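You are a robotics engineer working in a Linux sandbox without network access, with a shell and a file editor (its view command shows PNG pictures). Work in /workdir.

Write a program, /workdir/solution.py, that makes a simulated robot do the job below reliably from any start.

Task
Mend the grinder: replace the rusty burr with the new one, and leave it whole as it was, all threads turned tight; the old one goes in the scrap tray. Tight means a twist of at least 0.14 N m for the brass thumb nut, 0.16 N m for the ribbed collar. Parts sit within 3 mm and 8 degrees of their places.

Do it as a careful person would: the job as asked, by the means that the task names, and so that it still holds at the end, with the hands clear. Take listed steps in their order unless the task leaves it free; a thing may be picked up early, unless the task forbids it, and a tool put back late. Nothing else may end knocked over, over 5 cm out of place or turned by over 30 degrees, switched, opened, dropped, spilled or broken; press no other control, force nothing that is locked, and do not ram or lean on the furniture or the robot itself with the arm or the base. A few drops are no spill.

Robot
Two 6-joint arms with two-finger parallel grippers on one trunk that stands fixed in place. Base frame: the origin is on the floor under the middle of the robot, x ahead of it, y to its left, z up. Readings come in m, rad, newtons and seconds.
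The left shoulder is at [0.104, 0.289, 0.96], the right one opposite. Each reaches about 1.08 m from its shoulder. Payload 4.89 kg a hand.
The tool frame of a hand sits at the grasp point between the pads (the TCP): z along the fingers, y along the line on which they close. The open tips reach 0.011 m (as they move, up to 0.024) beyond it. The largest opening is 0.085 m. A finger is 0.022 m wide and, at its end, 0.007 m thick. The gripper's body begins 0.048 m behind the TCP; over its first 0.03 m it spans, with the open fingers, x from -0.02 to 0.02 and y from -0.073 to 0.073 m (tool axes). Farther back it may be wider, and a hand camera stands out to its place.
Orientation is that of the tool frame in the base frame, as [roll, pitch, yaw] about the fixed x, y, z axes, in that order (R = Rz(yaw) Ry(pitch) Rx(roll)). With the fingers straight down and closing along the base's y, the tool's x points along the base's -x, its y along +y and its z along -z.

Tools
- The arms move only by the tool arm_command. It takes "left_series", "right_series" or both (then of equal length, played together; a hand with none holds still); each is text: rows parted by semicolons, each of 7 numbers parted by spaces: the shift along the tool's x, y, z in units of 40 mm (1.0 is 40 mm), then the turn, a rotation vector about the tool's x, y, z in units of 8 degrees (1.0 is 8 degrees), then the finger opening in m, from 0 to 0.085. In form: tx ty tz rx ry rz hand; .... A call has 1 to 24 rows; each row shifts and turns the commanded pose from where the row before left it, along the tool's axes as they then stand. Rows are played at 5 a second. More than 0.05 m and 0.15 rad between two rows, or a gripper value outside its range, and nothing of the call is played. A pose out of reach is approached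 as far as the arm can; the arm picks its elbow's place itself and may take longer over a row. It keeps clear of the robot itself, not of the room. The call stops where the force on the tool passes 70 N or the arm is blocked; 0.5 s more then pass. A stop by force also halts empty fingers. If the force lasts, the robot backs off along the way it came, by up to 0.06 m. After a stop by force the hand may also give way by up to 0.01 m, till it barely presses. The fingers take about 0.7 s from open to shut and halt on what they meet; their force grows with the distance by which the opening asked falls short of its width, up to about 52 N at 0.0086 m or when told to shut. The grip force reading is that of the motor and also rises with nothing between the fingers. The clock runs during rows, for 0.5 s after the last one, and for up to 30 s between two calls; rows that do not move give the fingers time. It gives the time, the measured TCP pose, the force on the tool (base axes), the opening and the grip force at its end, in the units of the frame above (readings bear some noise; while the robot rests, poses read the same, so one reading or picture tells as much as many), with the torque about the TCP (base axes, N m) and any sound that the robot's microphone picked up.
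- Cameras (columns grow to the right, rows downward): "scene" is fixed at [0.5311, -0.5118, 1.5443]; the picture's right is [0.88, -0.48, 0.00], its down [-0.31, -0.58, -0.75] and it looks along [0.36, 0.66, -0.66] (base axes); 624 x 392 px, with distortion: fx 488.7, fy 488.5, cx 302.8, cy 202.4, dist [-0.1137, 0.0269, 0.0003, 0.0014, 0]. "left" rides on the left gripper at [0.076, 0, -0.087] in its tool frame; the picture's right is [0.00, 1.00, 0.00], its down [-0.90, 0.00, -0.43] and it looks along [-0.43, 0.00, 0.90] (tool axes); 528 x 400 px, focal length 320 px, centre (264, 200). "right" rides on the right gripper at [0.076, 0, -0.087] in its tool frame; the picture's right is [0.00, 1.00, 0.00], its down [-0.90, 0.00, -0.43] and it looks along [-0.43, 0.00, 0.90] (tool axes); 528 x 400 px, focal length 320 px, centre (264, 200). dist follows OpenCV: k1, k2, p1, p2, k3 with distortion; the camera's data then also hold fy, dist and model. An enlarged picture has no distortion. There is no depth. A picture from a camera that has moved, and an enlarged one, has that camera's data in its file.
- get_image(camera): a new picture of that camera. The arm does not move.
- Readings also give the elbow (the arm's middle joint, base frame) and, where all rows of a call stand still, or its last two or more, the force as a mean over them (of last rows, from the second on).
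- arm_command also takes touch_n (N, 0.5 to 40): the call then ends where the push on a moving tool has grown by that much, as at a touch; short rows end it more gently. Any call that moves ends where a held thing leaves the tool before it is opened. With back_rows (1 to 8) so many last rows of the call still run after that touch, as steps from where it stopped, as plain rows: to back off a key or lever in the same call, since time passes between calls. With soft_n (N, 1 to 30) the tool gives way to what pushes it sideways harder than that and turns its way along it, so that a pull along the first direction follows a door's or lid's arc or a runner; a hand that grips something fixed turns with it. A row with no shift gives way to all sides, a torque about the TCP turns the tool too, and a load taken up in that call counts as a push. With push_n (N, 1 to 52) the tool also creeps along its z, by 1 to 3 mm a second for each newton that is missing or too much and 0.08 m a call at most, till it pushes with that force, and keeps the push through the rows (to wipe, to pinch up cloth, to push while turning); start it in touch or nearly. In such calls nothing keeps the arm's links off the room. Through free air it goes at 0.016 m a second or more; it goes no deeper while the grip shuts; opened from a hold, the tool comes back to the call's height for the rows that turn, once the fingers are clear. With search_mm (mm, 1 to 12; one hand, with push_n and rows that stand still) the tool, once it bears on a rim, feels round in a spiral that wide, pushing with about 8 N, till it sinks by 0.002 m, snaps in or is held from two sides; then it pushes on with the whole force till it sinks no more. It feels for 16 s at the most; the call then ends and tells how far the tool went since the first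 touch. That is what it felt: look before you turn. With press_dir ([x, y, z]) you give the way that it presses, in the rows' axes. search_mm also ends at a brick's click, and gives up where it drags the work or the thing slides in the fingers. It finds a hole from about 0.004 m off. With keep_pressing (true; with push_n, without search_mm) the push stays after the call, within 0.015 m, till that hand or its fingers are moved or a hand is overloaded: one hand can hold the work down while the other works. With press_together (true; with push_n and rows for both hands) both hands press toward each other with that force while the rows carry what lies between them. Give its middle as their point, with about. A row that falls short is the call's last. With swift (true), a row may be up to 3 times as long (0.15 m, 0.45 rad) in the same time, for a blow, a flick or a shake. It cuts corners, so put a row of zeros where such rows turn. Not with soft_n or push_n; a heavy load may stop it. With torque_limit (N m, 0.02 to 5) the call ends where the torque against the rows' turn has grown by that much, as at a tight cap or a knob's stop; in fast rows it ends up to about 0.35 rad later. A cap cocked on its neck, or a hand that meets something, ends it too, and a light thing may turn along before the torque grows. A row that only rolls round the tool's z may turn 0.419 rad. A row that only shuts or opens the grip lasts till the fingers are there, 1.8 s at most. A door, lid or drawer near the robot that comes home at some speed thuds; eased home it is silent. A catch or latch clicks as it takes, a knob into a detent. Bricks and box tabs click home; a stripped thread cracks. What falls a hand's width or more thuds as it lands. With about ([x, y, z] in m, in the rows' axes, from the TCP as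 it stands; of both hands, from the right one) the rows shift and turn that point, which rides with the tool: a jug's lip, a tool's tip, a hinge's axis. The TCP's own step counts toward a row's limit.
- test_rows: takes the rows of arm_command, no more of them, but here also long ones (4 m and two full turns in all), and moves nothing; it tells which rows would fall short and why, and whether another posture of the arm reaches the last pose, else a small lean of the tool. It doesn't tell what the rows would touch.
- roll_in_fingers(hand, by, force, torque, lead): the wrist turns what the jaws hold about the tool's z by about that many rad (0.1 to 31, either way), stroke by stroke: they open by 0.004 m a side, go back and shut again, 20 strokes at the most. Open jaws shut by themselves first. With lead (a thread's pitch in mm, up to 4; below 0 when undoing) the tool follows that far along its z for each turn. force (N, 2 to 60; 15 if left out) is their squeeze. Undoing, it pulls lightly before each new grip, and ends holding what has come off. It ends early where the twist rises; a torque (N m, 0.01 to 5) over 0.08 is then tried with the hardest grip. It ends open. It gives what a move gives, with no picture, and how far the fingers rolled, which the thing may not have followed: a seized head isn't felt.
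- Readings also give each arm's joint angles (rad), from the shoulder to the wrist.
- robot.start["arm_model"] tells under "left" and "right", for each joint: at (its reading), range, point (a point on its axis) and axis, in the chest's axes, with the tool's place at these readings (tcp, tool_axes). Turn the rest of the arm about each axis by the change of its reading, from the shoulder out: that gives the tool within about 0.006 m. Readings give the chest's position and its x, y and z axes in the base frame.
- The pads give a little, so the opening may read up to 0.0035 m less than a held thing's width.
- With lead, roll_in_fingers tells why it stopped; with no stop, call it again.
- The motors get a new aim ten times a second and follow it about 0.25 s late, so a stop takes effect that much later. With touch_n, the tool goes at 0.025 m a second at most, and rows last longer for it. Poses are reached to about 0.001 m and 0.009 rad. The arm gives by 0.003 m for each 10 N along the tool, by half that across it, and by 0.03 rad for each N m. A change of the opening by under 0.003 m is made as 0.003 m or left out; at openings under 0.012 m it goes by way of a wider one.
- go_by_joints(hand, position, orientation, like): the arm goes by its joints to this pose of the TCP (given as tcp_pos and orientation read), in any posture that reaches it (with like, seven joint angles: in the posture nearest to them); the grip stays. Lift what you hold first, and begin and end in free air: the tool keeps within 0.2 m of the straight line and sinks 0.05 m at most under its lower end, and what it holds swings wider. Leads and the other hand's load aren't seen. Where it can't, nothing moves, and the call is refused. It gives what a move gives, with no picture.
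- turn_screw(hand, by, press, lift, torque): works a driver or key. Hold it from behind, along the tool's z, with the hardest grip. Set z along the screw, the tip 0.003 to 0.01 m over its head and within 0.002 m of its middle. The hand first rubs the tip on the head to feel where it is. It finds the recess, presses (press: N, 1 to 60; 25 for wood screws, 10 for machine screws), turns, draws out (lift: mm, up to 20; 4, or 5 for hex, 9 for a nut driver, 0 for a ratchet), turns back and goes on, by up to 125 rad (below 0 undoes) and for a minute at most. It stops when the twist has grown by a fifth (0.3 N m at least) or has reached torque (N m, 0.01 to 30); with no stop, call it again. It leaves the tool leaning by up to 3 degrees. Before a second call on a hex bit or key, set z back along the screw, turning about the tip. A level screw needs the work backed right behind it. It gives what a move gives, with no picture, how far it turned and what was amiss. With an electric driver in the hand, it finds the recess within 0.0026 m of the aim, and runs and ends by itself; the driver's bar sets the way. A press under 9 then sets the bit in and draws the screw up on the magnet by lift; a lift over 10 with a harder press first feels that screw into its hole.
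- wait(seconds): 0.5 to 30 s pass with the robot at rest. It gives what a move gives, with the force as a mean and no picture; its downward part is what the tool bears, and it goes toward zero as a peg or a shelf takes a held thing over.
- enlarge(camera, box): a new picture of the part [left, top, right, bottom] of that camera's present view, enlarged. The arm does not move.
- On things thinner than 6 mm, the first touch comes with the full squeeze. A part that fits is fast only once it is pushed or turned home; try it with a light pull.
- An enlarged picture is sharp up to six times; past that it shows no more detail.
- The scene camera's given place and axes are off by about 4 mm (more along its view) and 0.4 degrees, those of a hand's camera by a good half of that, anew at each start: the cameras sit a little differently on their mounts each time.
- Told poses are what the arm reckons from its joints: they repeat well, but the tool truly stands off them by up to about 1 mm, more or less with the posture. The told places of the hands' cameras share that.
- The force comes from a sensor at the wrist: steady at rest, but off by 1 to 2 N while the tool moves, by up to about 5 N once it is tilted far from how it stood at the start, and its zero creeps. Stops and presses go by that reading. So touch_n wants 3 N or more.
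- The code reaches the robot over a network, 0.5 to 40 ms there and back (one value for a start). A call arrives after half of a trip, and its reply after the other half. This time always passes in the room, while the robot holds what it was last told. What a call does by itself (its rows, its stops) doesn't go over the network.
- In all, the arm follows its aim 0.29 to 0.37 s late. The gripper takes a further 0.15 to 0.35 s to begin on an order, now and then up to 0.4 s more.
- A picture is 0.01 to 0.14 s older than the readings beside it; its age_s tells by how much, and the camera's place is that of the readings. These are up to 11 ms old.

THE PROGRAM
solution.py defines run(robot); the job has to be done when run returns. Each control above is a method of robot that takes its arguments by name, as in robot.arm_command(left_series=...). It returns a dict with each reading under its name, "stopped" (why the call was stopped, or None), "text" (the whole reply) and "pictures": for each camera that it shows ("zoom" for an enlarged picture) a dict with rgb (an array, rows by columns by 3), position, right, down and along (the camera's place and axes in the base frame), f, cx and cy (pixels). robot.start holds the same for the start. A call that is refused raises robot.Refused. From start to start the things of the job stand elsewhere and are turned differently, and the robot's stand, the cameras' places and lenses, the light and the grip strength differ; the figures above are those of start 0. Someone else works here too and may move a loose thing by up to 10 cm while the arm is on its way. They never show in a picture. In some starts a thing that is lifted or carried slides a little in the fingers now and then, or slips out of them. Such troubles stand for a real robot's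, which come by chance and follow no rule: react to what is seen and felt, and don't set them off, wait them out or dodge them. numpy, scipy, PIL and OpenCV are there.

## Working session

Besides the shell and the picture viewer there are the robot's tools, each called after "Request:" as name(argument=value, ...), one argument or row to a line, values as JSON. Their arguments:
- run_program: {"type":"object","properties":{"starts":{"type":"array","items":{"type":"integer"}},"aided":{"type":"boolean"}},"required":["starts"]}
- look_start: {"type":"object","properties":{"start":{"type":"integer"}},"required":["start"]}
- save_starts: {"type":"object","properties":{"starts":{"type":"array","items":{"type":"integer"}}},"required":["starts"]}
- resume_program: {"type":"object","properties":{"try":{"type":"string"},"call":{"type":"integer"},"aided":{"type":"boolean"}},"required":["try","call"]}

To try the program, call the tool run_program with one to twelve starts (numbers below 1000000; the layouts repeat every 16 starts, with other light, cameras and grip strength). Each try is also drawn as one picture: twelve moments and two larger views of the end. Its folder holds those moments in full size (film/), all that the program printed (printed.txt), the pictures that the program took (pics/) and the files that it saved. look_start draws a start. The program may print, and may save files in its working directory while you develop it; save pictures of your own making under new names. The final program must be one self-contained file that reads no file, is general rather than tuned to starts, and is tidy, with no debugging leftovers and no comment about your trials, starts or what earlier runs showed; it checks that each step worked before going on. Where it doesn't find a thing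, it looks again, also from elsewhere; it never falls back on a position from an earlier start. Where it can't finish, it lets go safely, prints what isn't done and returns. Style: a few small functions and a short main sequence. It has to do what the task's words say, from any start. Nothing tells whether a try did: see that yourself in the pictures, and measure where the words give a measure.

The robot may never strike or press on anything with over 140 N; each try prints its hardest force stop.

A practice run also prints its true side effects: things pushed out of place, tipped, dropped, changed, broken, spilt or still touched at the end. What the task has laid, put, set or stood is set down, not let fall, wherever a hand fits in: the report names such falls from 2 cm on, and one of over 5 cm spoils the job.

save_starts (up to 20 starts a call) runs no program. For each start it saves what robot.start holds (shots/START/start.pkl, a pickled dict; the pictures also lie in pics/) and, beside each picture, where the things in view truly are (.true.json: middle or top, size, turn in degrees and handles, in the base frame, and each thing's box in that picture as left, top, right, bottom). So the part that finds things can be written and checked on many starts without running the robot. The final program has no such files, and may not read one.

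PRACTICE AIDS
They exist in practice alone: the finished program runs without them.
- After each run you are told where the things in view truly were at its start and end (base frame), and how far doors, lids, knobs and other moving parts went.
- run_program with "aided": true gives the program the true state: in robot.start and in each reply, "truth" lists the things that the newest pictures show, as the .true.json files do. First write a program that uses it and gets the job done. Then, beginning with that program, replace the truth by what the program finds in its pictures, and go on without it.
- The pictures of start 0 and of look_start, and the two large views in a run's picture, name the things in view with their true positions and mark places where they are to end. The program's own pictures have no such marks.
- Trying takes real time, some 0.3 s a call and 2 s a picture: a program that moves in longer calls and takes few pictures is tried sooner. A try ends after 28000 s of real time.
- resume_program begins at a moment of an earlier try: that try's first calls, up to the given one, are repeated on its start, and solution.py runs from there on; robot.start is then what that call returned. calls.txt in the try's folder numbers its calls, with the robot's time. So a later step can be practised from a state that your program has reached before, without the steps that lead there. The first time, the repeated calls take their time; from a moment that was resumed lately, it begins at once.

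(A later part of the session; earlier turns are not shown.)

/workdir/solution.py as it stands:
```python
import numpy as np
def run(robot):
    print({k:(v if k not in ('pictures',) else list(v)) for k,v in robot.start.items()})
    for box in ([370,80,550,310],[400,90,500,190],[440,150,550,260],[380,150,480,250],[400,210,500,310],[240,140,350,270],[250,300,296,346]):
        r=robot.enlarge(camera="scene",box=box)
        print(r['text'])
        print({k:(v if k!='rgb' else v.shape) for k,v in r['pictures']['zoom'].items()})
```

View /workdir/dev/scene0.png

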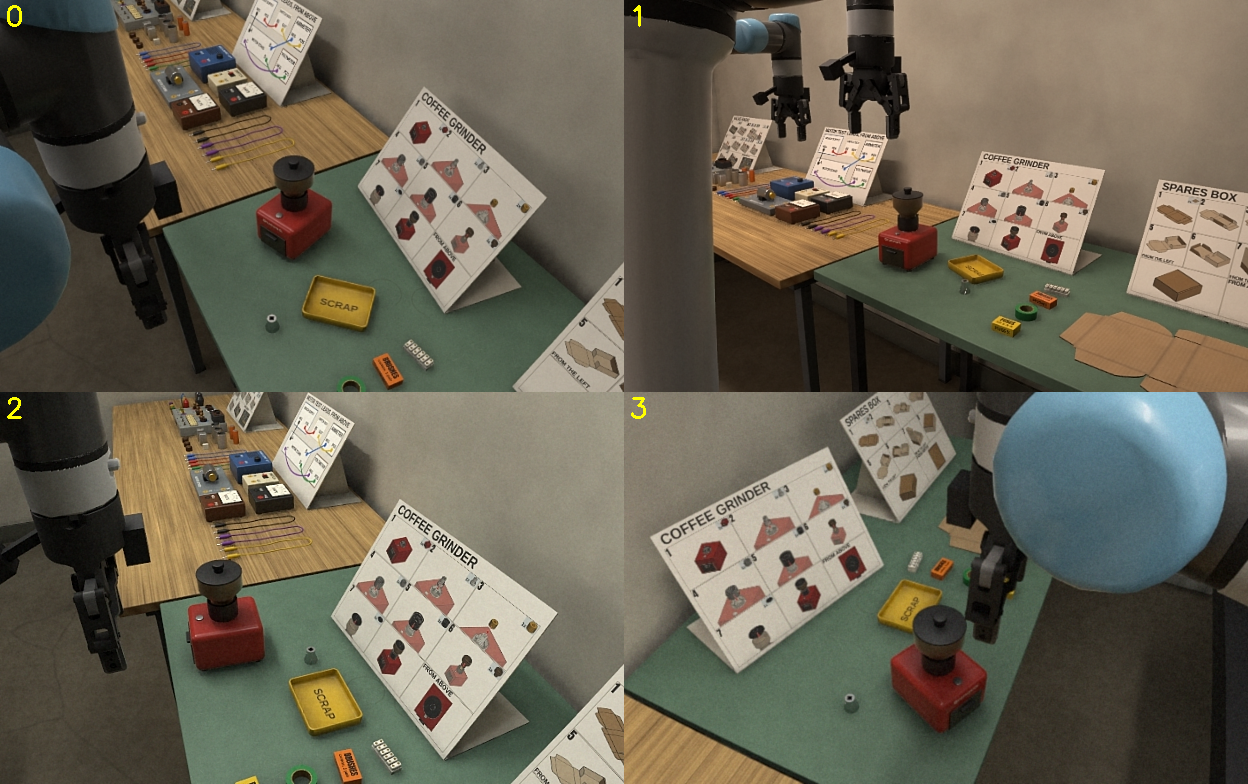

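View /workdir/dev/scene1.png

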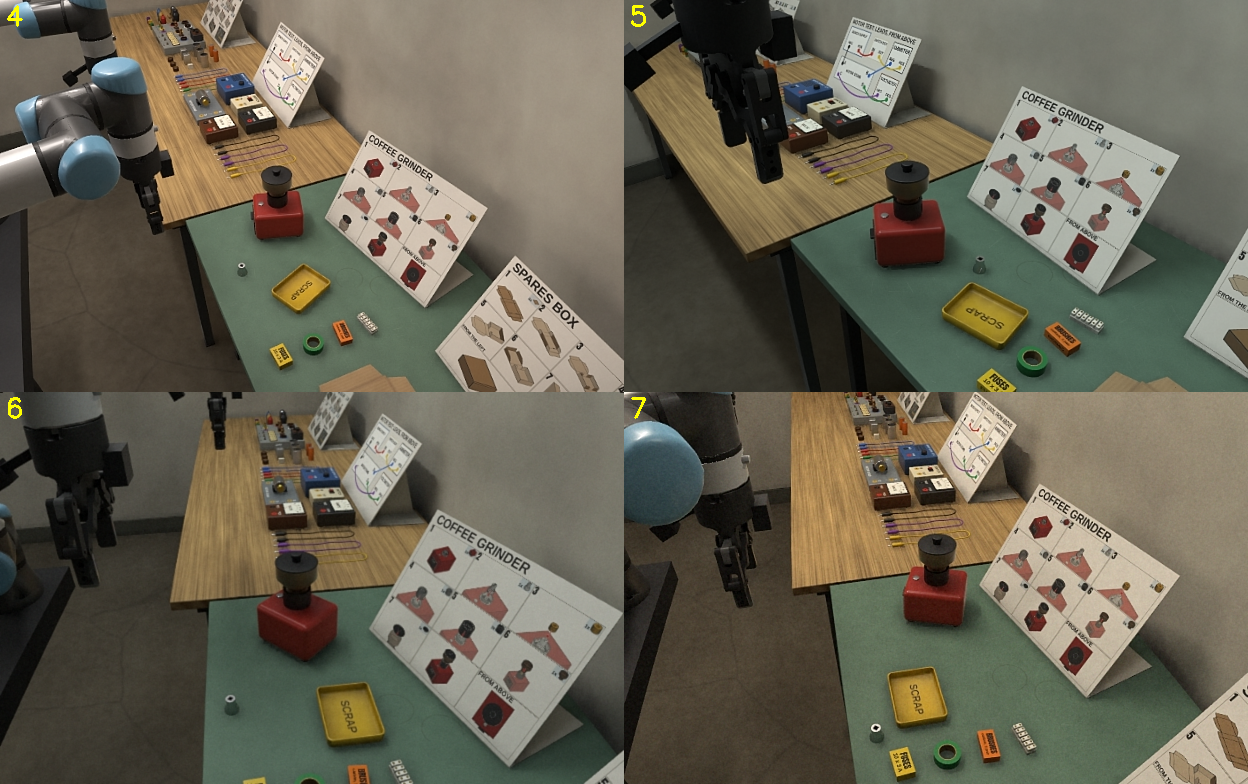

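View /workdir/dev/scene2.png

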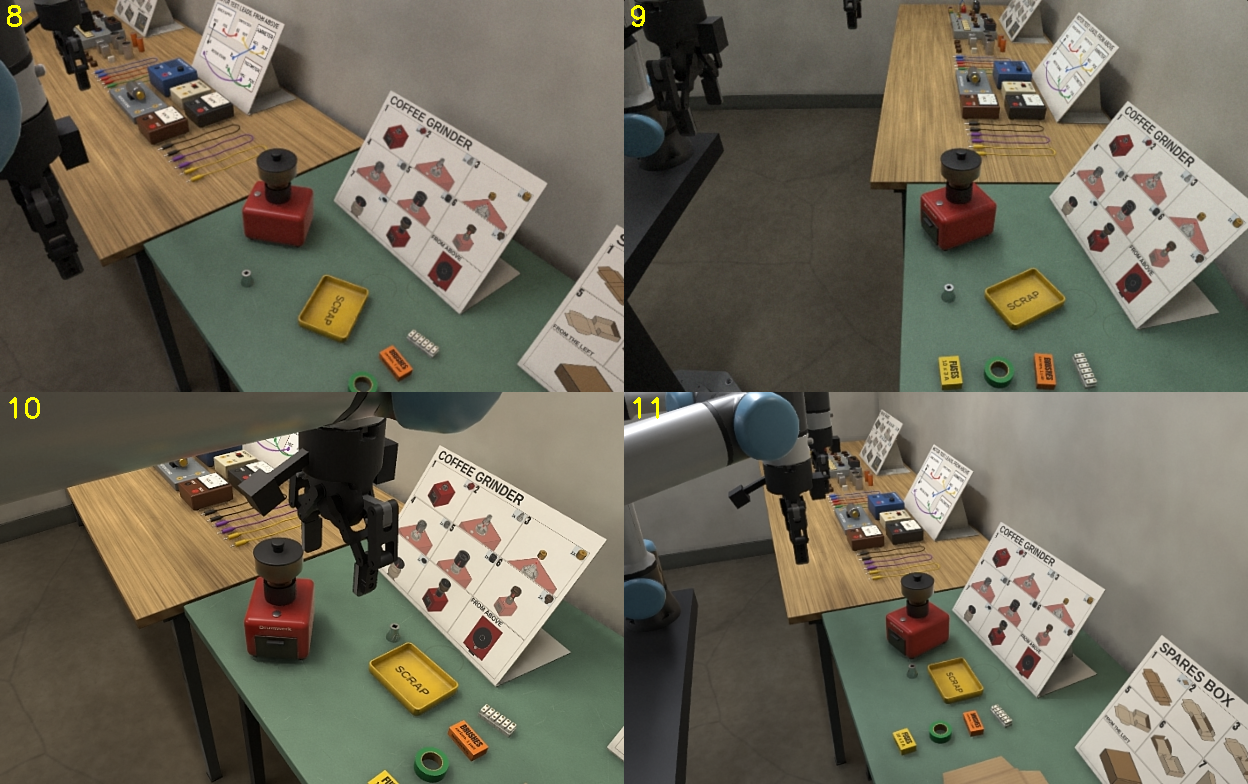

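View /workdir/dev/scene3.png

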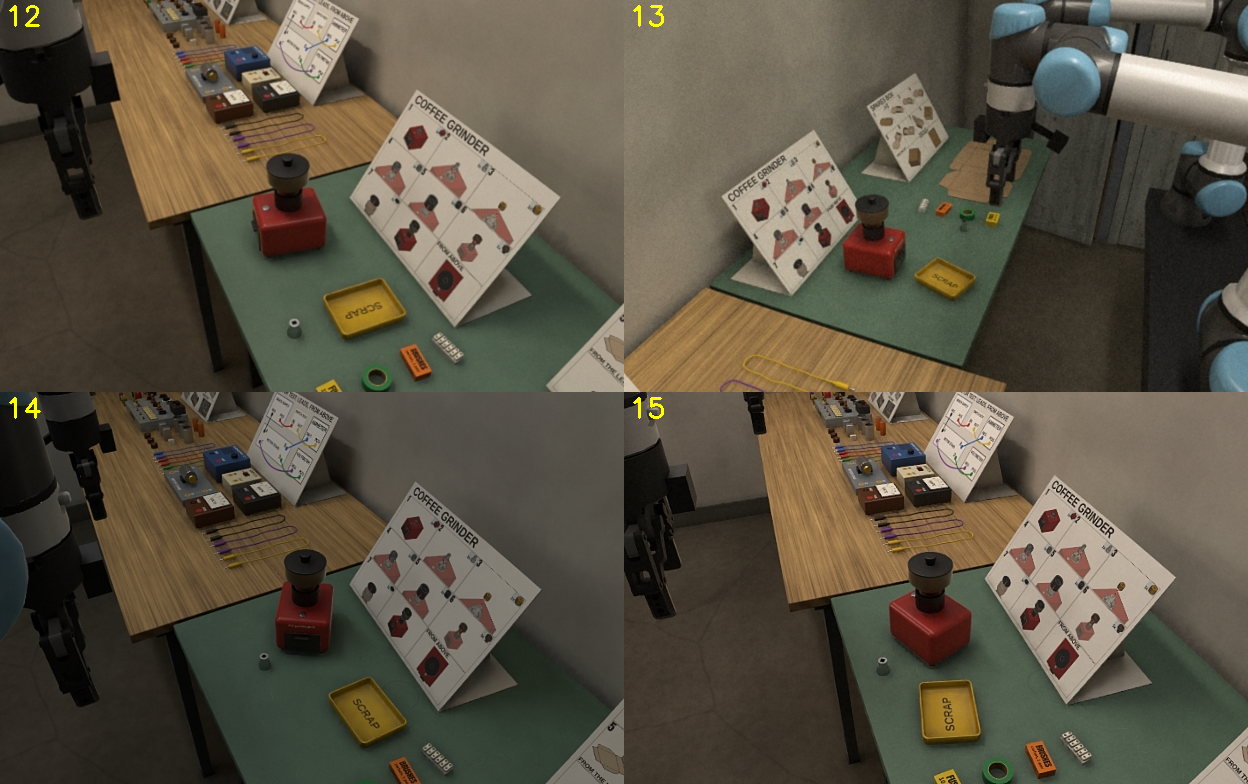

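```bash
cd /workdir; cat > dev/lib.py <<'EOF'
import numpy as np, cv2
from scipy.spatial.transform import Rotation as Rot
def down(yaw):
    return Rot.from_euler('xyz',[np.pi,0,np.pi+yaw]).as_matrix()
class Arm:
    def __init__(s,robot,hand):
        s.r=robot; s.h=hand; s.last=robot.start; s.grip=0.085
    def upd(s,r):
        if s.h+'_tcp_pos' in r: s.last=r
        return r
    @property
    def p(s): return np.array(s.last[s.h+'_tcp_pos'])
    @property
    def R(s): return Rot.from_euler('xyz',s.last[s.h+'_orientation']).as_matrix()
    def g(s,k): return s.last[s.h+'_'+k]
    def show(s,tag=''):
        l=s.last
        print(tag,'t',l['time'],'p',s.g('tcp_pos'),'o',s.g('orientation'),'F',s.g('contact_force'),'T',s.g('wrist_torque'),'op',s.g('opening'),'ff',s.g('finger_force'),'stop',l['stopped'],{k:v for k,v in l.items() if not k.startswith(('left','right','chest')) and k not in('time','stopped','text','pictures','truth','arm_model')})
    def rows(s,rows,**kw):
        t='; '.join(' '.join(f'{v:.5f}' for v in r) for r in rows)
        return s.upd(s.r.arm_command(**{s.h+'_series':t},**kw))
    def move(s,p=None,R=None,grip=None,step=0.04,astep=0.14,hold=0,**kw):
        p0,R0=s.p,s.R
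        p=p0 if p is None else np.array(p,float); R=R0 if R is None else R
        if grip is not None: s.grip=grip
        rv=Rot.from_matrix(R0.T@R).as_rotvec()
        n=max(1,int(np.ceil(max(np.linalg.norm(p-p0)/step,np.linalg.norm(rv)/astep))))
        rows=[]
        for i in range(n):
            Ri=R0@Rot.from_rotvec(rv*i/n).as_matrix()
            rows.append([*(Ri.T@(p-p0)/n/0.04),*(np.degrees(rv/n)/8),s.grip])
        rows+=[[0]*6+[s.grip]]*hold
        for i in range(0,len(rows),24):
            r=s.rows(rows[i:i+24],**kw)
            if r['stopped']: break
        return r
    def fingers(s,w,n=1,**kw):
        s.grip=w
        return s.rows([[0]*6+[w]]*n,**kw)
def proj(pic,P):
    d=np.array(P)-pic['position']
    z=d@pic['along']
    return np.array([pic['cx']+pic['f']*(d@pic['right'])/z,pic['cy']+pic['f']*(d@pic['down'])/z])
def zoom_at(robot,cam,pic,P,half):
    u,v=proj(pic,P)
    return robot.enlarge(camera=cam,box=[int(u-half*1.32),int(v-half),int(u+half*1.32),int(v+half)])['pictures']['zoom']
def truth(r,name):
    for t in r.get('truth',[]):
        if t['name']==name: return t
EOF
cat > dev/e1.py <<'EOF'
def run(robot):
    a=Arm(robot,'right')
    R=down(0)@Rot.from_euler('y',np.radians(-25)).as_matrix()
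    print(R)
    r=a.move([0.85,-0.03,1.0],down(0)); a.show(); print(r['text']); print(list(r['pictures']))
    Rp=Rot.from_euler('y',np.radians(-25)).as_matrix()@down(0)
    r=a.move([0.88,0.02,0.95],Rp); a.show()
    robot.get_image(camera='right')
    for box in ([100,40,290,180],[240,40,430,180],[100,130,290,270],[240,130,430,270],[100,220,290,360],[240,220,430,360]):
        robot.enlarge(camera='right',box=box)
EOF
cat dev/lib.py dev/e1.py > solution.py
```

```text
(no output)
```

Request:
run_program(
  starts=[0],
  aided=true,
)

```text
start 0: the program ran to its end; ended at 5 s after 9 calls; force stops 0; side effects: none; picture: runs/003_start0/film.png
truly, at the start (base frame, m): coffee grinder middle [0.891, 0.194, 0.808], turned -70.0 degrees; new burr middle [0.739, -0.005, 0.755], turned -120.0 degrees; bean hopper middle [0.896, 0.196, 0.899], turned -70.0 degrees; hopper lid middle [0.896, 0.196, 0.941], turned -70.0 degrees; ribbed collar middle [0.896, 0.196, 0.857], turned -70.0 degrees; scrap top [0.878, -0.025, 0.744], turned -46.0 degrees
truly, at the end (base frame, m): coffee grinder middle [0.891, 0.194, 0.808], turned -70.0 degrees; new burr middle [0.739, -0.005, 0.755], turned -120.0 degrees; ribbed collar middle [0.896, 0.196, 0.857], turned -70.0 degrees; scrap top [0.878, -0.025, 0.744], turned -46.0 degrees; scrap tray middle [0.878, -0.025, 0.751], turned -46.0 degrees; orange carton middle [0.875, -0.195, 0.749], turned -96.0 degrees; white connector strip middle [0.945, -0.195, 0.748], turned -82.0 degrees; green tape roll middle [0.797, -0.195, 0.749], turned -90.0 degrees; grinder leaflet middle [1.179, 0.047, 0.873], turned -99.0 degrees; yellow carton middle [0.715, -0.195, 0.749], turned -86.0 degrees
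truly, parts that move: spares box lid flap turns from 90 (shut) to 0 (open) degrees: 0 at the start, 0 to 0 on the way, 0 at the end
[[-9.06307787e-01  1.22464680e-16  4.22618262e-01]
 [ 1.62746503e-16  1.00000000e+00  5.92348829e-17]
 [-4.22618262e-01  1.22464680e-16 -9.06307787e-01]]
 t 3.1 p [0.848, -0.0313, 0.9994] o [3.14, 0.005, -3.142] F [0.2, 0.0, -0.1] T [-0.02, 0.04, -0.01] op 0.0852 ff 0.1 stop None {}
time: 3.1
left_tcp_pos: [0.5882, 0.458, 1.141]
left_orientation: [-3.141, 0.0, -3.14]
left_contact_force: [0.1, 0.0, -0.1]
left_wrist_torque: [0.0, 0.01, 0.0]
left_opening: 0.0852
left_finger_force: 0.1
left_joint angles: [-0.328, 0.047, 0.0, 1.525, 1.574, 1.571, -0.326]
left_elbow: [0.0821, 0.42, 1.3849]
right_tcp_pos: [0.848, -0.0313, 0.9994]
right_orientation: [3.14, 0.005, -3.142]
right_contact_force: [0.2, 0.0, -0.1]
right_wrist_torque: [-0.02, 0.04, -0.01]
right_opening: 0.0852
right_finger_force: 0.1
right_joint angles: [0.305, 1.199, 0.0, 0.044, 1.248, 1.571, 0.305]
right_elbow: [0.4359, -0.2941, 1.1149]
right joints allow a turn about the tool's z of: [0.0, 0.0]
chest position: [0.0003, -0.0, 0.9601]
chest axes: [[1.0, 0.0, 0.0], [0.0, 1.0, 0.0], [0.0, 0.0, 1.0]]
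[]
 t 4.6 p [0.8812, 0.0206, 0.9512] o [-3.136, 0.429, -3.142] F [-0.6, 0.1, -0.7] T [-0.04, -0.08, 0.0] op 0.0852 ff 0.0 stop None {}
```

```bash
cd /workdir; ls runs/003_start0/pics; cat runs/003_start0/calls.txt | cut -c1-200; cat > dev/mont.py <<'EOF'
import sys,cv2,numpy as np
out=sys.argv[1]; cols=int(sys.argv[2]); fs=sys.argv[3:]
ims=[cv2.imread(f) for f in fs]
H=max(i.shape[0] for i in ims); W=max(i.shape[1] for i in ims)
rows=(len(ims)+cols-1)//cols
M=np.zeros((rows*H,cols*W,3),np.uint8)
for k,(i,f) in enumerate(zip(ims,fs)):
    i=i.copy(); cv2.putText(i,f.split('/')[-1][:-4],(3,14),0,0.45,(0,255,255),1)
    M[k//cols*H:k//cols*H+i.shape[0],k%cols*W:k%cols*W+i.shape[1]]=i
cv2.imwrite(out,M)
EOF
python3 dev/mont.py dev/o.png 3 runs/003_start0/pics/*zoom.png
```

```text
000_left.json
000_left.png
000_right.json
000_right.png
000_scene.json
000_scene.png
003_right.json
003_right.png
004_zoom.json
004_zoom.png
005_zoom.json
005_zoom.png
006_zoom.json
006_zoom.png
007_zoom.json
007_zoom.png
008_zoom.json
008_zoom.png
009_zoom.json
009_zoom.png
1 3.1 s arm_command
2 4.6 s arm_command
3 4.7 s get_image
4 4.7 s enlarge
5 4.8 s enlarge
6 4.8 s enlarge
7 4.8 s enlarge
8 4.9 s enlarge
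9 4.9 s enlarge
```

View /workdir/dev/o.png

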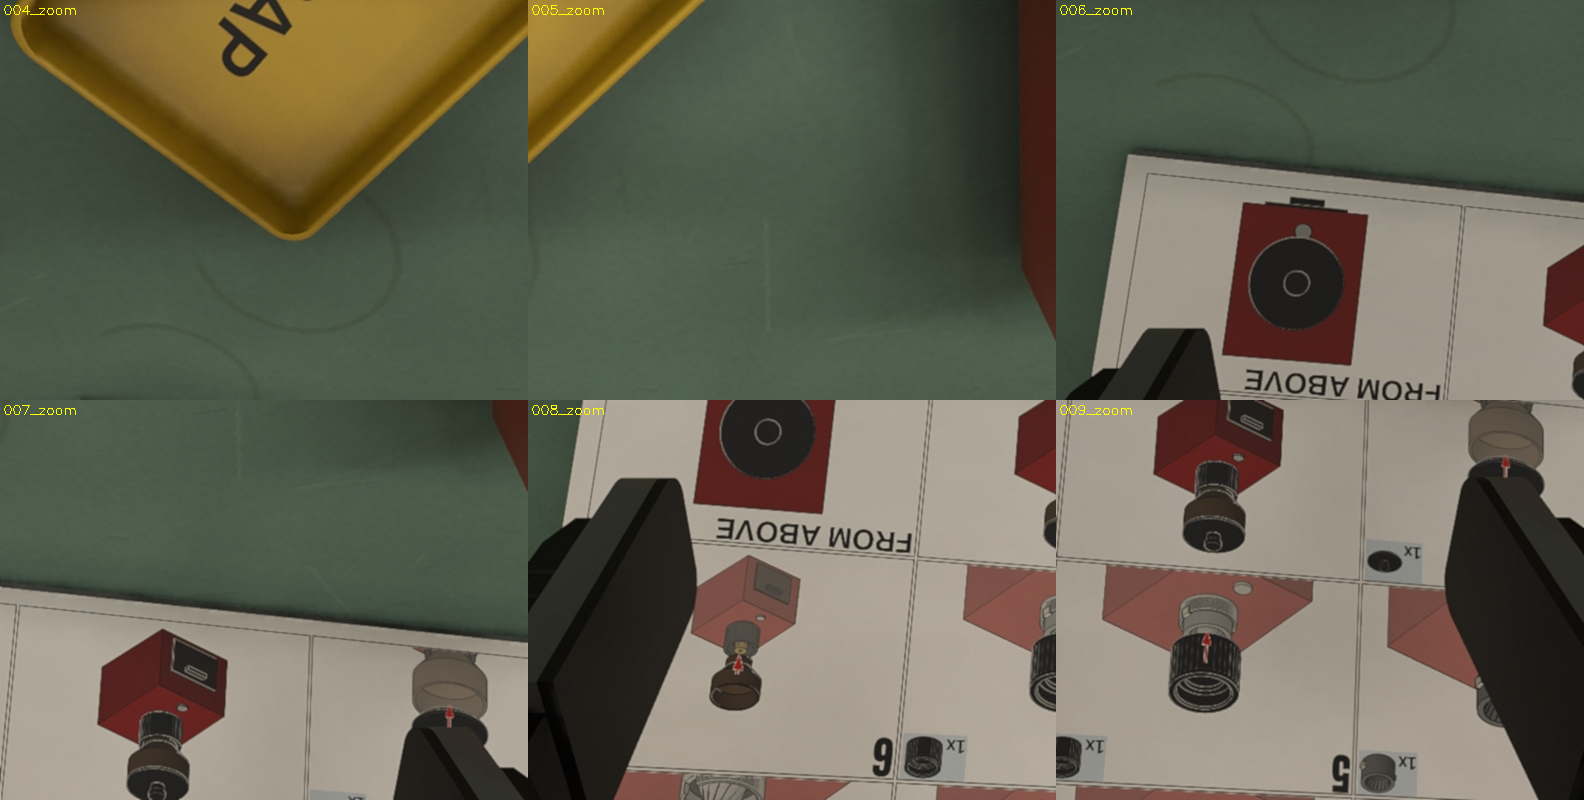

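```bash
cd /workdir; cat > dev/e1.py <<'EOF'
def run(robot):
    a=Arm(robot,'right')
    Rp=Rot.from_euler('y',np.radians(-40)).as_matrix()@down(0)
    r=a.move([0.92,0.03,1.03],Rp); a.show()
    pic=robot.get_image(camera='right')['pictures']['right']
    c=np.array([1.16,0.047,0.873])
    ax=np.array([np.cos(np.radians(-99)),np.sin(np.radians(-99)),0])
    up=np.array([0.42,-0.07,0.9])
    for j in (0.07,-0.01):
        for i in (-0.11,0,0.11):
            zoom_at(robot,'right',pic,c+ax*i+up*j,45)
    Rp=Rot.from_euler('z',np.radians(55)).as_matrix()@Rot.from_euler('y',np.radians(-60)).as_matrix()@down(0)
    r=a.move([0.80,0.06,0.97],Rp); a.show()
    pic=robot.get_image(camera='right')['pictures']['right']
    zoom_at(robot,'right',pic,[0.896,0.196,0.895],110)
EOF
cat dev/lib.py dev/e1.py > solution.py
```

```text
(no output)
```

Request:
run_program(
  starts=[0],
  aided=true,
)

```text
start 0: the program ran to its end; ended at 6 s after 11 calls; force stops 0; side effects: none; picture: runs/004_start0/film.png
truly, at the start (base frame, m): coffee grinder middle [0.891, 0.194, 0.808], turned -70.0 degrees; new burr middle [0.739, -0.005, 0.755], turned -120.0 degrees; bean hopper middle [0.896, 0.196, 0.899], turned -70.0 degrees; hopper lid middle [0.896, 0.196, 0.941], turned -70.0 degrees; ribbed collar middle [0.896, 0.196, 0.857], turned -70.0 degrees; scrap top [0.878, -0.025, 0.744], turned -46.0 degrees
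truly, at the end (base frame, m): coffee grinder middle [0.891, 0.194, 0.808], turned -70.0 degrees; new burr middle [0.739, -0.005, 0.755], turned -120.0 degrees; bean hopper middle [0.896, 0.196, 0.899], turned -70.0 degrees; hopper lid middle [0.896, 0.196, 0.941], turned -70.0 degrees; ribbed collar middle [0.896, 0.196, 0.857], turned -70.0 degrees; scrap top [0.878, -0.025, 0.744], turned -46.0 degrees; scrap tray middle [0.878, -0.025, 0.751], turned -46.0 degrees; green tape roll middle [0.797, -0.195, 0.749], turned -90.0 degrees; orange carton middle [0.875, -0.195, 0.749], turned -96.0 degrees; white connector strip middle [0.945, -0.195, 0.748], turned -82.0 degrees; grinder leaflet middle [1.179, 0.047, 0.873], turned -99.0 degrees
 t 3.1 p [0.9192, 0.03, 1.0301] o [-3.138, 0.695, -3.142] F [-0.7, 0.9, -0.7] T [-0.11, -0.12, -0.09] op 0.0852 ff 0.1 stop None {}
 t 6.0 p [0.8007, 0.0596, 0.9701] o [-3.136, 1.05, -2.176] F [-0.6, 1.3, -2.6] T [0.18, -0.21, -0.2] op 0.0852 ff 0.0 stop None {}
```

```bash
cd /workdir; cat > dev/mont.py <<'EOF'
import sys,cv2,numpy as np
args=sys.argv[1:]
rot='-r' in args
if rot: args.remove('-r')
sc=1
for a in list(args):
    if a.startswith('-s'): sc=float(a[2:]); args.remove(a)
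out=args[0]; cols=int(args[1]); fs=args[2:]
ims=[cv2.imread(f) for f in fs]
if rot: ims=[i[::-1,::-1] for i in ims]
ims=[cv2.resize(i,None,fx=sc,fy=sc,interpolation=cv2.INTER_AREA) for i in ims]
H=max(i.shape[0] for i in ims); W=max(i.shape[1] for i in ims)
rows=(len(ims)+cols-1)//cols
M=np.zeros((rows*H,cols*W,3),np.uint8)
for k,(i,f) in enumerate(zip(ims,fs)):
    i=i.copy(); cv2.putText(i,f.replace('runs/','').replace('/pics','')[-26:-4],(3,14),0,0.45,(0,255,255),1)
    M[k//cols*H:k//cols*H+i.shape[0],k%cols*W:k%cols*W+i.shape[1]]=i
cv2.imwrite(out,M)
EOF
python3 dev/mont.py -r dev/o.png 3 $(ls runs/004_start0/pics/*.png | grep -v 000_)
```

```text
(no output)
```

View /workdir/dev/o.png

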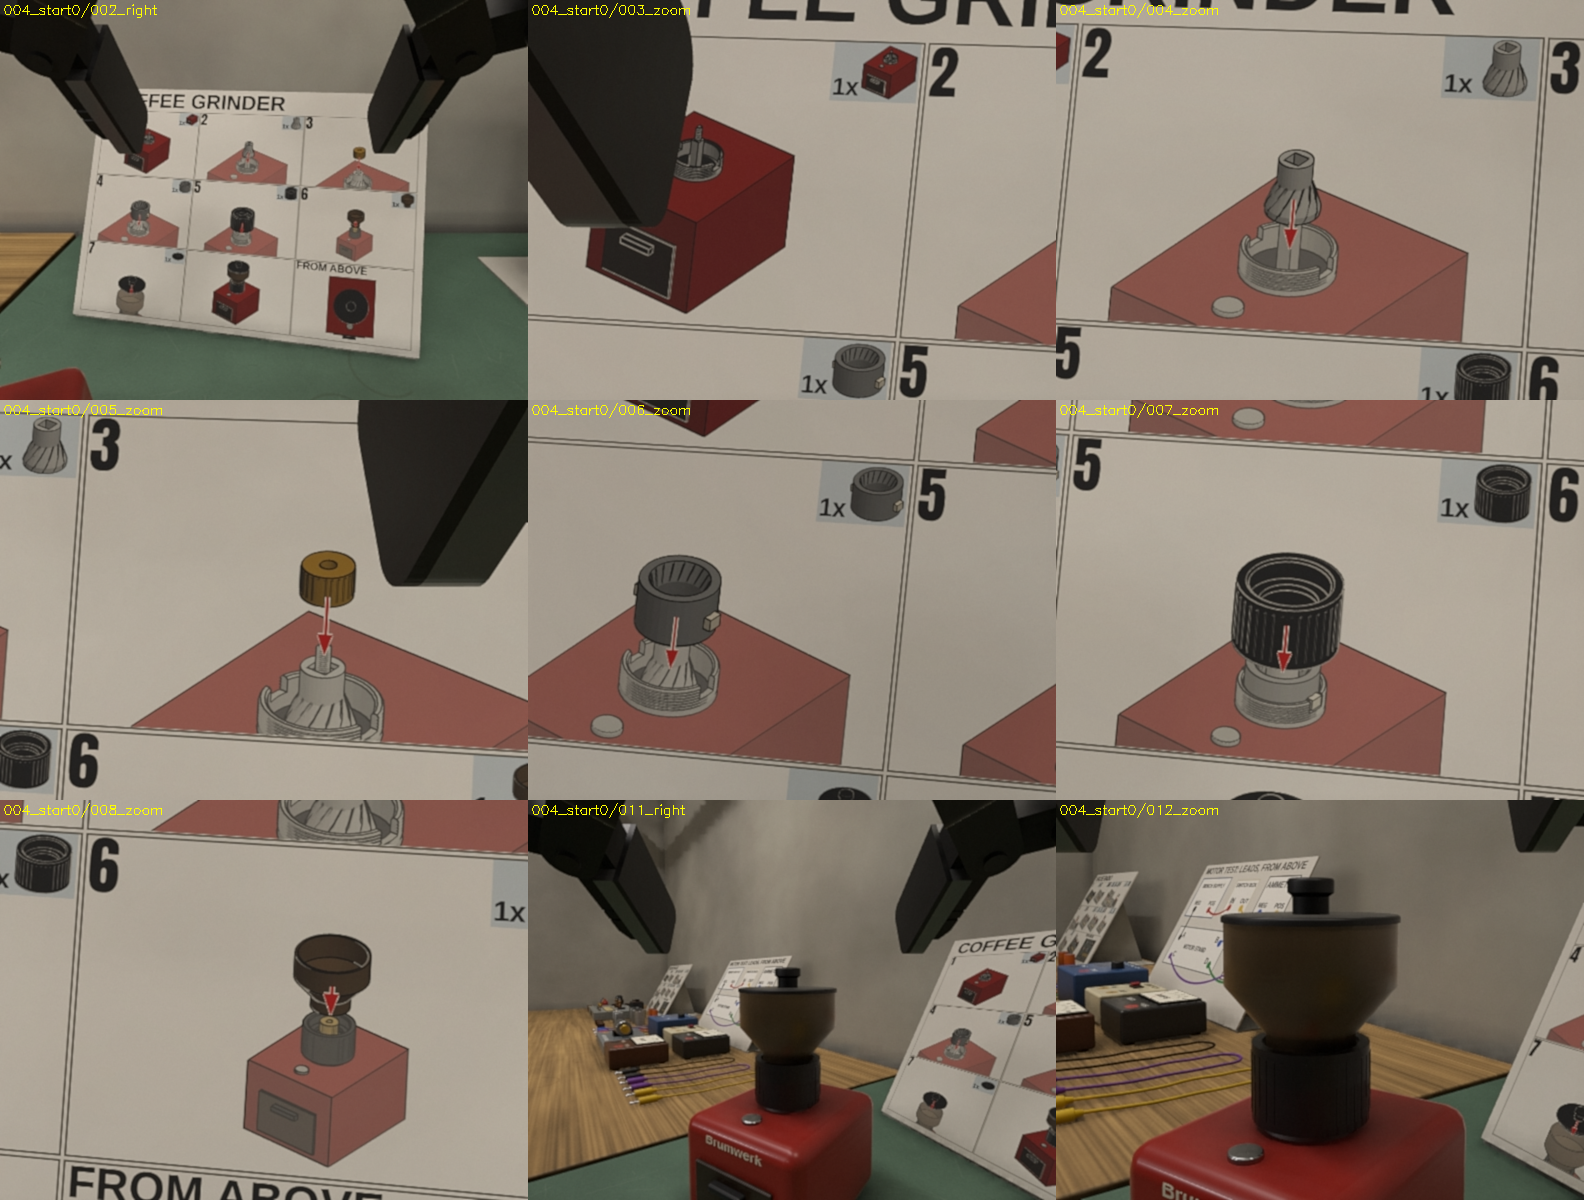

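```bash
cd /workdir; cat >> dev/lib.py <<'EOF'
def pose(yaw,tilt=0):
    return Rot.from_euler('z',yaw).as_matrix()@Rot.from_euler('y',-tilt).as_matrix()@down(0)
D=np.radians
def snap(robot,a,P,half=60,scene=True):
    r=robot.get_image(camera=a.h)
    z=zoom_at(robot,a.h,r['pictures'][a.h],P,half)
    for t in r.get('truth',[]):
        if any(k in t['name'] for k in('burr','nut','collar','hopper','coffee')): print('   ',{k:v for k,v in t.items() if k!='box'})
    return z
def scene_zoom(robot,P,half=33):
    pic=dict(position=np.array([0.5311,-0.5118,1.5443]),right=np.array([0.8794,-0.4761,0]),down=np.array([-0.3145,-0.581,-0.7506]),along=np.array([0.3574,0.6601,-0.6607]),f=488.7,cx=302.8,cy=202.4)
    return zoom_at(robot,'scene',pic,P,half)
EOF
cat > dev/e1.py <<'EOF'
def run(robot):
    a=Arm(robot,'left')
    G=np.array([0.896,0.196,0]); Z=np.array([0,0,1.]); yaw=D(-15)
    rad=np.array([np.cos(yaw),np.sin(yaw),0]); lat=np.array([-rad[1],rad[0],0])
    R=pose(yaw,D(15))
    a.move(G+Z*1.02-rad*0.02,R,0.05); a.show('above')
    snap(robot,a,G+Z*0.94,110)
    a.move(G+Z*0.965-rad*0.003,R,step=0.02); a.show('at')
    a.fingers(0.012); a.show('grip')
    snap(robot,a,G+Z*0.94,110)
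    a.move(a.p+Z*0.035,step=0.01); a.show('lift')
    P=np.array([0.72,0.30,0])
    a.move(P+Z*1.0); a.move(P+Z*0.80); a.show()
    a.move(P+Z*0.76,step=0.005,touch_n=4); a.show('touch')
    print(a.last['text'])
    a.fingers(0.05); a.move(a.p+Z*0.06); snap(robot,a,P+Z*0.75,110)
    a.move(P+Z*1.0)
    a.move(G+Z*1.0-rad*0.02,R,0.085)
    snap(robot,a,G+Z*0.92,110)
    W=G+lat*0.040
    a.move(W+Z*0.97,R,0.03)
    a.move(W+Z*0.935,R,step=0.01,touch_n=5); a.show('at wall')
    snap(robot,a,G+Z*0.92,150)
    a.fingers(0.0); a.show('grip')
    for k in range(4):
        a.move(a.p+Z*0.005,step=0.005); a.show('lift')
    a.move(a.p+Z*0.03,step=0.01); a.show('lift')
    scene_zoom(robot,G+Z*0.92,50)
    P=np.array([0.72,0.17,0])+lat*0.04
    a.move(P+Z*0.98); a.move(P+Z*0.83); a.show()
    a.move(P+Z*0.80,step=0.005,touch_n=4); a.show('touch')
    a.fingers(0.03); a.move(a.p+Z*0.06); snap(robot,a,P+Z*0.79-lat*0.04,130)
    a.move(P+Z*0.95)
    a.move(G+Z*0.93,pose(yaw),0.085); a.show()
    snap(robot,a,G+Z*0.87,90)
EOF
cat dev/lib.py dev/e1.py > solution.py
```

```text
(no output)
```

Request:
run_program(
  starts=[0],
  aided=true,
)

```text
start 0: the program crashed; ended at 23 s after 23 calls; force stops 0; side effects: none; picture: runs/005_start0/film.png
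truly, at the start (base frame, m): coffee grinder middle [0.891, 0.194, 0.808], turned -70.0 degrees; new burr middle [0.739, -0.005, 0.755], turned -120.0 degrees; bean hopper middle [0.896, 0.196, 0.899], turned -70.0 degrees; hopper lid middle [0.896, 0.196, 0.941], turned -70.0 degrees; ribbed collar middle [0.896, 0.196, 0.857], turned -70.0 degrees; scrap top [0.878, -0.025, 0.744], turned -46.0 degrees
truly, at the end (base frame, m): coffee grinder middle [0.891, 0.194, 0.808], turned -70.0 degrees; new burr middle [0.739, -0.005, 0.755], turned -120.0 degrees; ring burr middle [0.896, 0.196, 0.847], turned -70.0 degrees; bean hopper middle [0.896, 0.196, 0.899], turned -70.0 degrees; hopper lid middle [0.723, 0.3, 0.754], turned -70.0 degrees; brass thumb nut middle [0.896, 0.196, 0.872], turned -70.0 degrees; ribbed collar middle [0.896, 0.196, 0.857], turned -70.0 degrees; scrap top [0.878, -0.025, 0.744], turned -46.0 degrees; scrap tray middle [0.878, -0.025, 0.751], turned -46.0 degrees; grinder leaflet middle [1.179, 0.047, 0.873], turned -99.0 degrees; yellow plug middle [0.836, 0.515, 0.746], turned -90.0 degrees; yellow lead middle [0.969, 0.535, 0.742]; yellow plug middle [0.836, 0.555, 0.746], turned -90.0 degrees; purple plug middle [0.836, 0.59, 0.746], turned -90.0 degrees; purple lead middle [0.969, 0.61, 0.742]; purple plug middle [0.836, 0.63, 0.746], turned -90.0 degrees
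739, -0.005, 0.755], 'size': [0.027, 0.027, 0.03], 'yaw': -120.0, 'tilt': 0, 'foot_top_z': [0.74, 0.77]}
    {'name': 'bean hopper', 'centre': [0.896, 0.196, 0.899], 'size': [0.082, 0.082, 0.07], 'yaw': -70.0, 'tilt': 0, 'foot_top_z': [0.864, 0.934]}
    {'name': 'hopper lid', 'centre': [0.723, 0.3, 0.754], 'size': [0.086, 0.086, 0.028], 'yaw': -70.0, 'tilt': 0, 'foot_top_z': [0.74, 0.768]}
    {'name': 'ribbed collar', 'centre': [0.896, 0.196, 0.857], 'size': [0.056, 0.056, 0.037], 'yaw': -70.0, 'tilt': 0, 'foot_top_z': [0.839, 0.876]}
    {'name': 'coffee grinder', 'centre': [0.891, 0.194, 0.808], 'size': [0.115, 0.15, 0.136], 'yaw': -70.0, 'tilt': 0, 'foot_top_z': [0.74, 0.876]}
    {'name': 'new burr', 'centre': [0.739, -0.005, 0.755], 'size': [0.027, 0.027, 0.03], 'yaw': -120.0, 'tilt': 0, 'foot_top_z': [0.74, 0.77]}
    {'name': 'bean hopper', 'centre': [0.896, 0.196, 0.899], 'size': [0.082, 0.082, 0.07], 'yaw': -70.0, 'tilt': 0, 'foot_top_z': [0.864, 0.934]}
    {'name': 'hopper lid', 'centre': [0.723, 0.3, 0.754], 'size': [0.086, 0.086, 0.028], 'yaw': -70.0, 'tilt': 0, 'foot_top_z': [0.74, 0.768]}
    {'name': 'brass thumb nut', 'centre': [0.896, 0.196, 0.872], 'size': [0.02, 0.02, 0.014], 'yaw': -70.0, 'tilt': 0, 'foot_top_z': [0.865, 0.879]}
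    {'name': 'ribbed collar', 'centre': [0.896, 0.196, 0.857], 'size': [0.056, 0.056, 0.037], 'yaw': -70.0, 'tilt': 0, 'foot_top_z': [0.839, 0.876]}
at wall t 23.3 p [0.9064, 0.2344, 0.9352] o [-3.142, 0.26, 2.882] F [-0.3, 0.1, -0.6] T [-0.02, -0.05, 0.04] op 0.03 ff 0.1 stop None {}
Traceback (most recent call last):
  File "solution.py", line 84, in run
    snap(robot,a,G+Z*0.92,150)
    ~~~~^^^^^^^^^^^^^^^^^^^^^^
  File "solution.py", line 55, in snap
    z=zoom_at(robot,a.h,r['pictures'][a.h],P,half)
  File "solution.py", line 46, in zoom_at
    return robot.enlarge(camera=cam,box=[int(u-half*1.32),int(v-half),int(u+half*1.32),int(v+half)])['pictures']['zoom']
           ~~~~~~~~~~~~~^^^^^^^^^^^^^^^^^^^^^^^^^^^^^^^^^^^^^^^^^^^^^^^^^^^^^^^^^^^^^^^^^^^^^^^^^^^^
Refused: -38 is not a number from 0 to 528
```

```bash
cd /workdir; d=$(ls -d runs/* | tail -1); python3 dev/mont.py -s0.75 dev/o.png 4 $(ls $d/pics/*.png | grep -v 000_); cat $d/printed.txt | grep -v "^right\|^chest\|^    {" | cut -c1-220; tail -3 $d/calls.txt
```

```text
above t 2.9 p [0.8768, 0.2008, 1.0206] o [-3.142, 0.258, 2.881] F [-0.6, -0.2, -0.9] T [0.01, -0.09, 0.01] op 0.0504 ff 0.0 stop None {}
at t 4.3 p [0.8934, 0.1973, 0.9652] o [-3.14, 0.26, 2.881] F [-0.7, 0.0, -0.8] T [-0.01, -0.11, 0.03] op 0.0504 ff 0.1 stop None {}
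grip t 5.8 p [0.8932, 0.1975, 0.9652] o [-3.138, 0.269, 2.883] F [-1.0, 0.2, -0.3] T [-0.01, -0.14, 0.03] op 0.0228 ff 41.4 stop None {}
lift t 7.4 p [0.8932, 0.1971, 0.9997] o [-3.138, 0.269, 2.883] F [-0.3, 0.3, -2.0] T [-0.05, -0.08, -0.01] op 0.0228 ff 49.1 stop None {}
 t 11.3 p [0.7193, 0.3011, 0.8004] o [-3.138, 0.269, 2.883] F [-0.6, 0.6, -0.8] T [-0.07, -0.08, 0.02] op 0.0228 ff 49.2 stop None {}
touch t 13.3 p [0.7211, 0.3007, 0.7783] o [-3.138, 0.269, 2.883] F [-0.4, 0.1, -0.1] T [-0.03, -0.1, 0.03] op 0.0228 ff 49.4 stop stopped in row 7 (left hand): the force on the tool changed by as much as was asked; the c
time: 13.3
left_tcp_pos: [0.7211, 0.3007, 0.7783]
left_orientation: [-3.138, 0.269, 2.883]
left_contact_force: [-0.4, 0.1, -0.1]
left_wrist_torque: [-0.03, -0.1, 0.03]
left_opening: 0.0228
left_finger_force: 49.4
left_joint angles: [-0.054, 0.653, 0.0, 1.838, 2.745, 1.485, -0.302]
left_elbow: [0.318, 0.427, 1.2979]
left joints allow a turn about the tool's z of: [2.618, -3.316]
stopped in row 7 (left hand): the force on the tool changed by as much as was asked; the commanded pose now lies on the row's line, as far along as the tool got
at wall t 23.3 p [0.9064, 0.2344, 0.9352] o [-3.142, 0.26, 2.882] F [-0.3, 0.1, -0.6] T [-0.02, -0.05, 0.04] op 0.03 ff 0.1 stop None {}
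Traceback (most recent call last):
  File "solution.py", line 84, in run
    snap(robot,a,G+Z*0.92,150)
    ~~~~^^^^^^^^^^^^^^^^^^^^^^
  File "solution.py", line 55, in snap
    z=zoom_at(robot,a.h,r['pictures'][a.h],P,half)
  File "solution.py", line 46, in zoom_at
    return robot.enlarge(camera=cam,box=[int(u-half*1.32),int(v-half),int(u+half*1.32),int(v+half)])['pictures']['zoom']
           ~~~~~~~~~~~~~^^^^^^^^^^^^^^^^^^^^^^^^^^^^^^^^^^^^^^^^^^^^^^^^^^^^^^^^^^^^^^^^^^^^^^^^^^^^
Refused: -38 is not a number from 0 to 528
20 21.2 s arm_command
21 23.3 s arm_command
22 23.4 s get_image
```

View /workdir/dev/o.png

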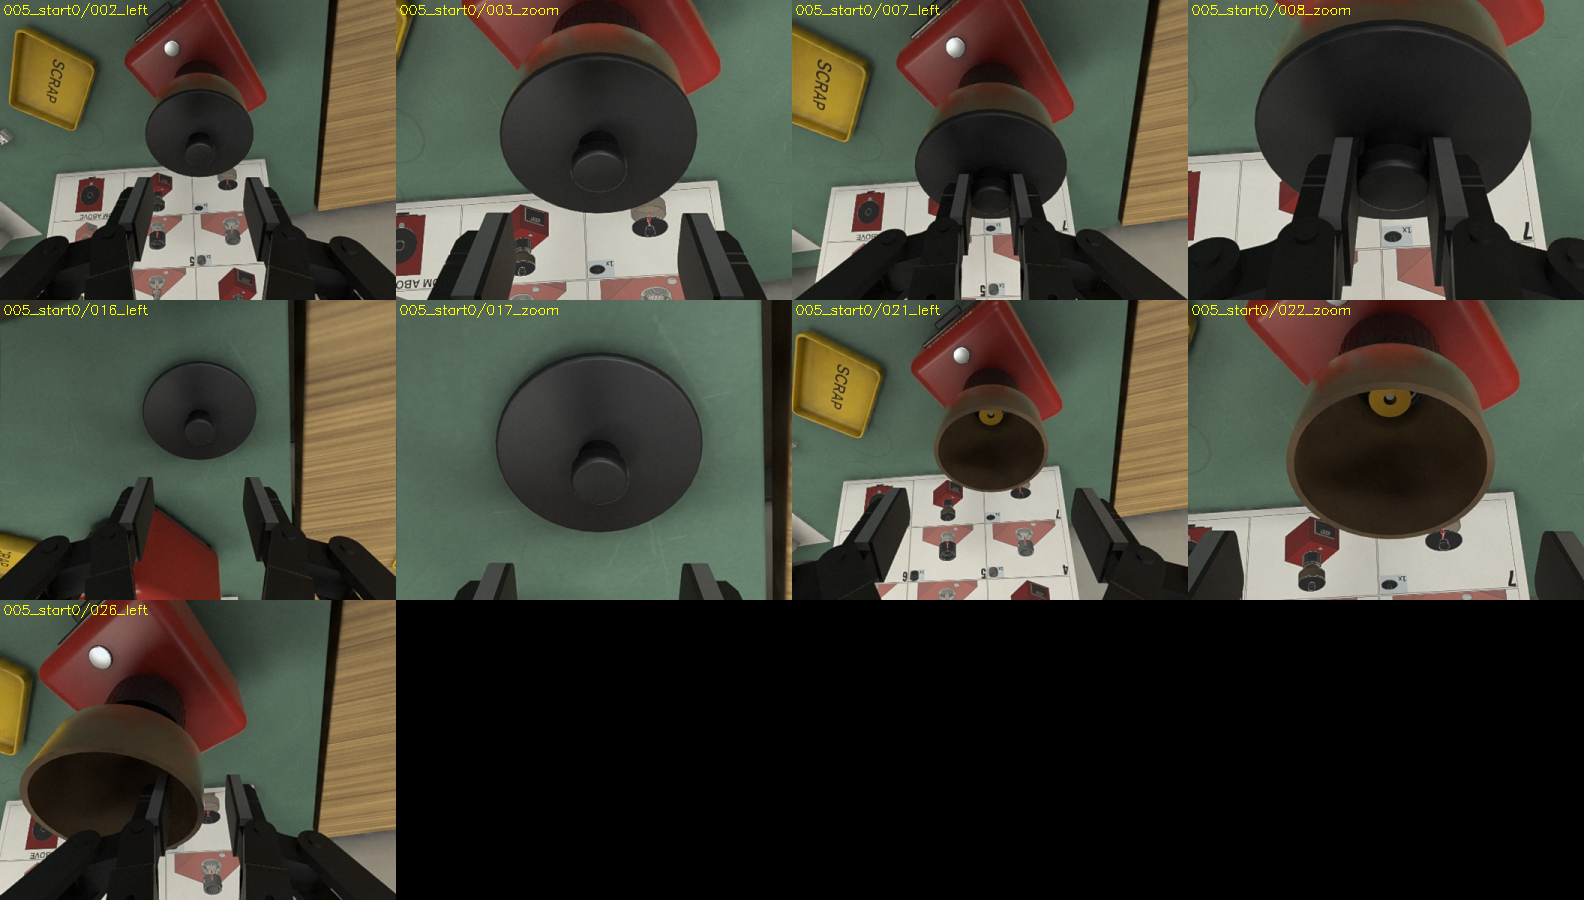

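```bash
cd /workdir; python3 - <<'EOF'
s=open('dev/lib.py').read()
s=s.replace("s.last=robot.start; s.grip=0.085","s.last=robot.start; s.grip=min(0.085,s.g('opening')); s.sync()\n    def sync(s): s.cp,s.cR=s.p,s.R")
s=s.replace("""        return s.upd(s.r.arm_command(**{s.h+'_series':t},**kw))""","""        r=s.upd(s.r.arm_command(**{s.h+'_series':t},**kw))
        for w in rows:
            s.cp=s.cp+s.cR@np.array(w[:3])*0.04; s.cR=s.cR@Rot.from_rotvec(np.radians(np.array(w[3:6])*8)).as_matrix()
        if r['stopped'] or 'push_n' in kw or 'soft_n' in kw: s.sync()
        return r
    def roll(s,**kw):
        r=s.upd(s.r.roll_in_fingers(hand=s.h,**kw)); s.sync(); s.show('roll'); s.extra(); return r
    def extra(s):
        print('    >>',[l for l in s.last['text'].split('\\n') if not l.startswith(('left_','right_','chest','time'))])
    def wait(s,t=0.5): return s.upd(s.r.wait(seconds=t))""")
s=s.replace("p0,R0=s.p,s.R\n","p0,R0=s.cp,s.cR\n")
s=s.replace("""    return robot.enlarge(camera=cam,box=[int(u-half*1.32),int(v-half),int(u+half*1.32),int(v+half)])""","""    W,H=(624,392) if cam=='scene' else (528,400)
    u=np.clip(u,half*1.32,W-half*1.32); v=np.clip(v,half,H-half)
    return robot.enlarge(camera=cam,box=[int(u-half*1.32),int(v-half),int(u+half*1.32),int(v+half)])""")
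s=s.replace("print('   ',{k:v for k,v in t.items() if k!='box'})","print('    T',t['name'],t['centre'],t['size'],t['yaw'],t['tilt'],t['foot_top_z'])")
s=s.replace("'stop',l['stopped']","'stop',(l['stopped'] or '')[:90]")
open('dev/lib.py','w').write(s)
EOF
cat > dev/e1.py <<'EOF'
def run(robot):
    a=Arm(robot,'left')
    G=np.array([0.896,0.196,0]); Z=np.array([0,0,1.]); yaw=D(-15)
    rad=np.array([np.cos(yaw),np.sin(yaw),0]); lat=np.array([-rad[1],rad[0],0])
    R=pose(yaw,D(15))
    a.fingers(0.0); a.show('grip')
    for k in range(4):
        a.move(a.cp+Z*0.005,step=0.005); a.show('lift')
    a.move(a.cp+Z*0.02,step=0.01); a.show('lift')
    snap(robot,a,G+Z*0.94,150)
    scene_zoom(robot,G+Z*0.92,50)
    P=np.array([0.72,0.17,0])+lat*0.04
    a.move(P+Z*0.98); a.move(P+Z*0.83); a.show()
    a.move(P+Z*0.80,step=0.005,touch_n=4); a.show('touch')
    a.fingers(0.03); a.move(a.cp+Z*0.06); snap(robot,a,P+Z*0.79-lat*0.04,130)
    a.move(P+Z*0.95)
    a.move(G+Z*0.93,pose(yaw),0.085); a.show()
    snap(robot,a,G+Z*0.87,70)
    a.move(G+Z*0.872,step=0.02); a.show()
    snap(robot,a,G+Z*0.87,110)
    a.roll(by=-3,force=40,lead=-2)
    snap(robot,a,G+Z*0.87,110)
EOF
cat dev/lib.py dev/e1.py > solution.py
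cat > dev/last.sh <<'EOF'
cd /workdir; d=$(ls -d runs/* | tail -1); python3 dev/mont.py -s${1:-0.75} dev/o.png ${2:-4} $(ls $d/pics/*${3}.png | grep -v 000_); echo $d; cat $d/printed.txt | cut -c1-420; tail -2 $d/calls.txt
EOF
```

```text
(no output)
```

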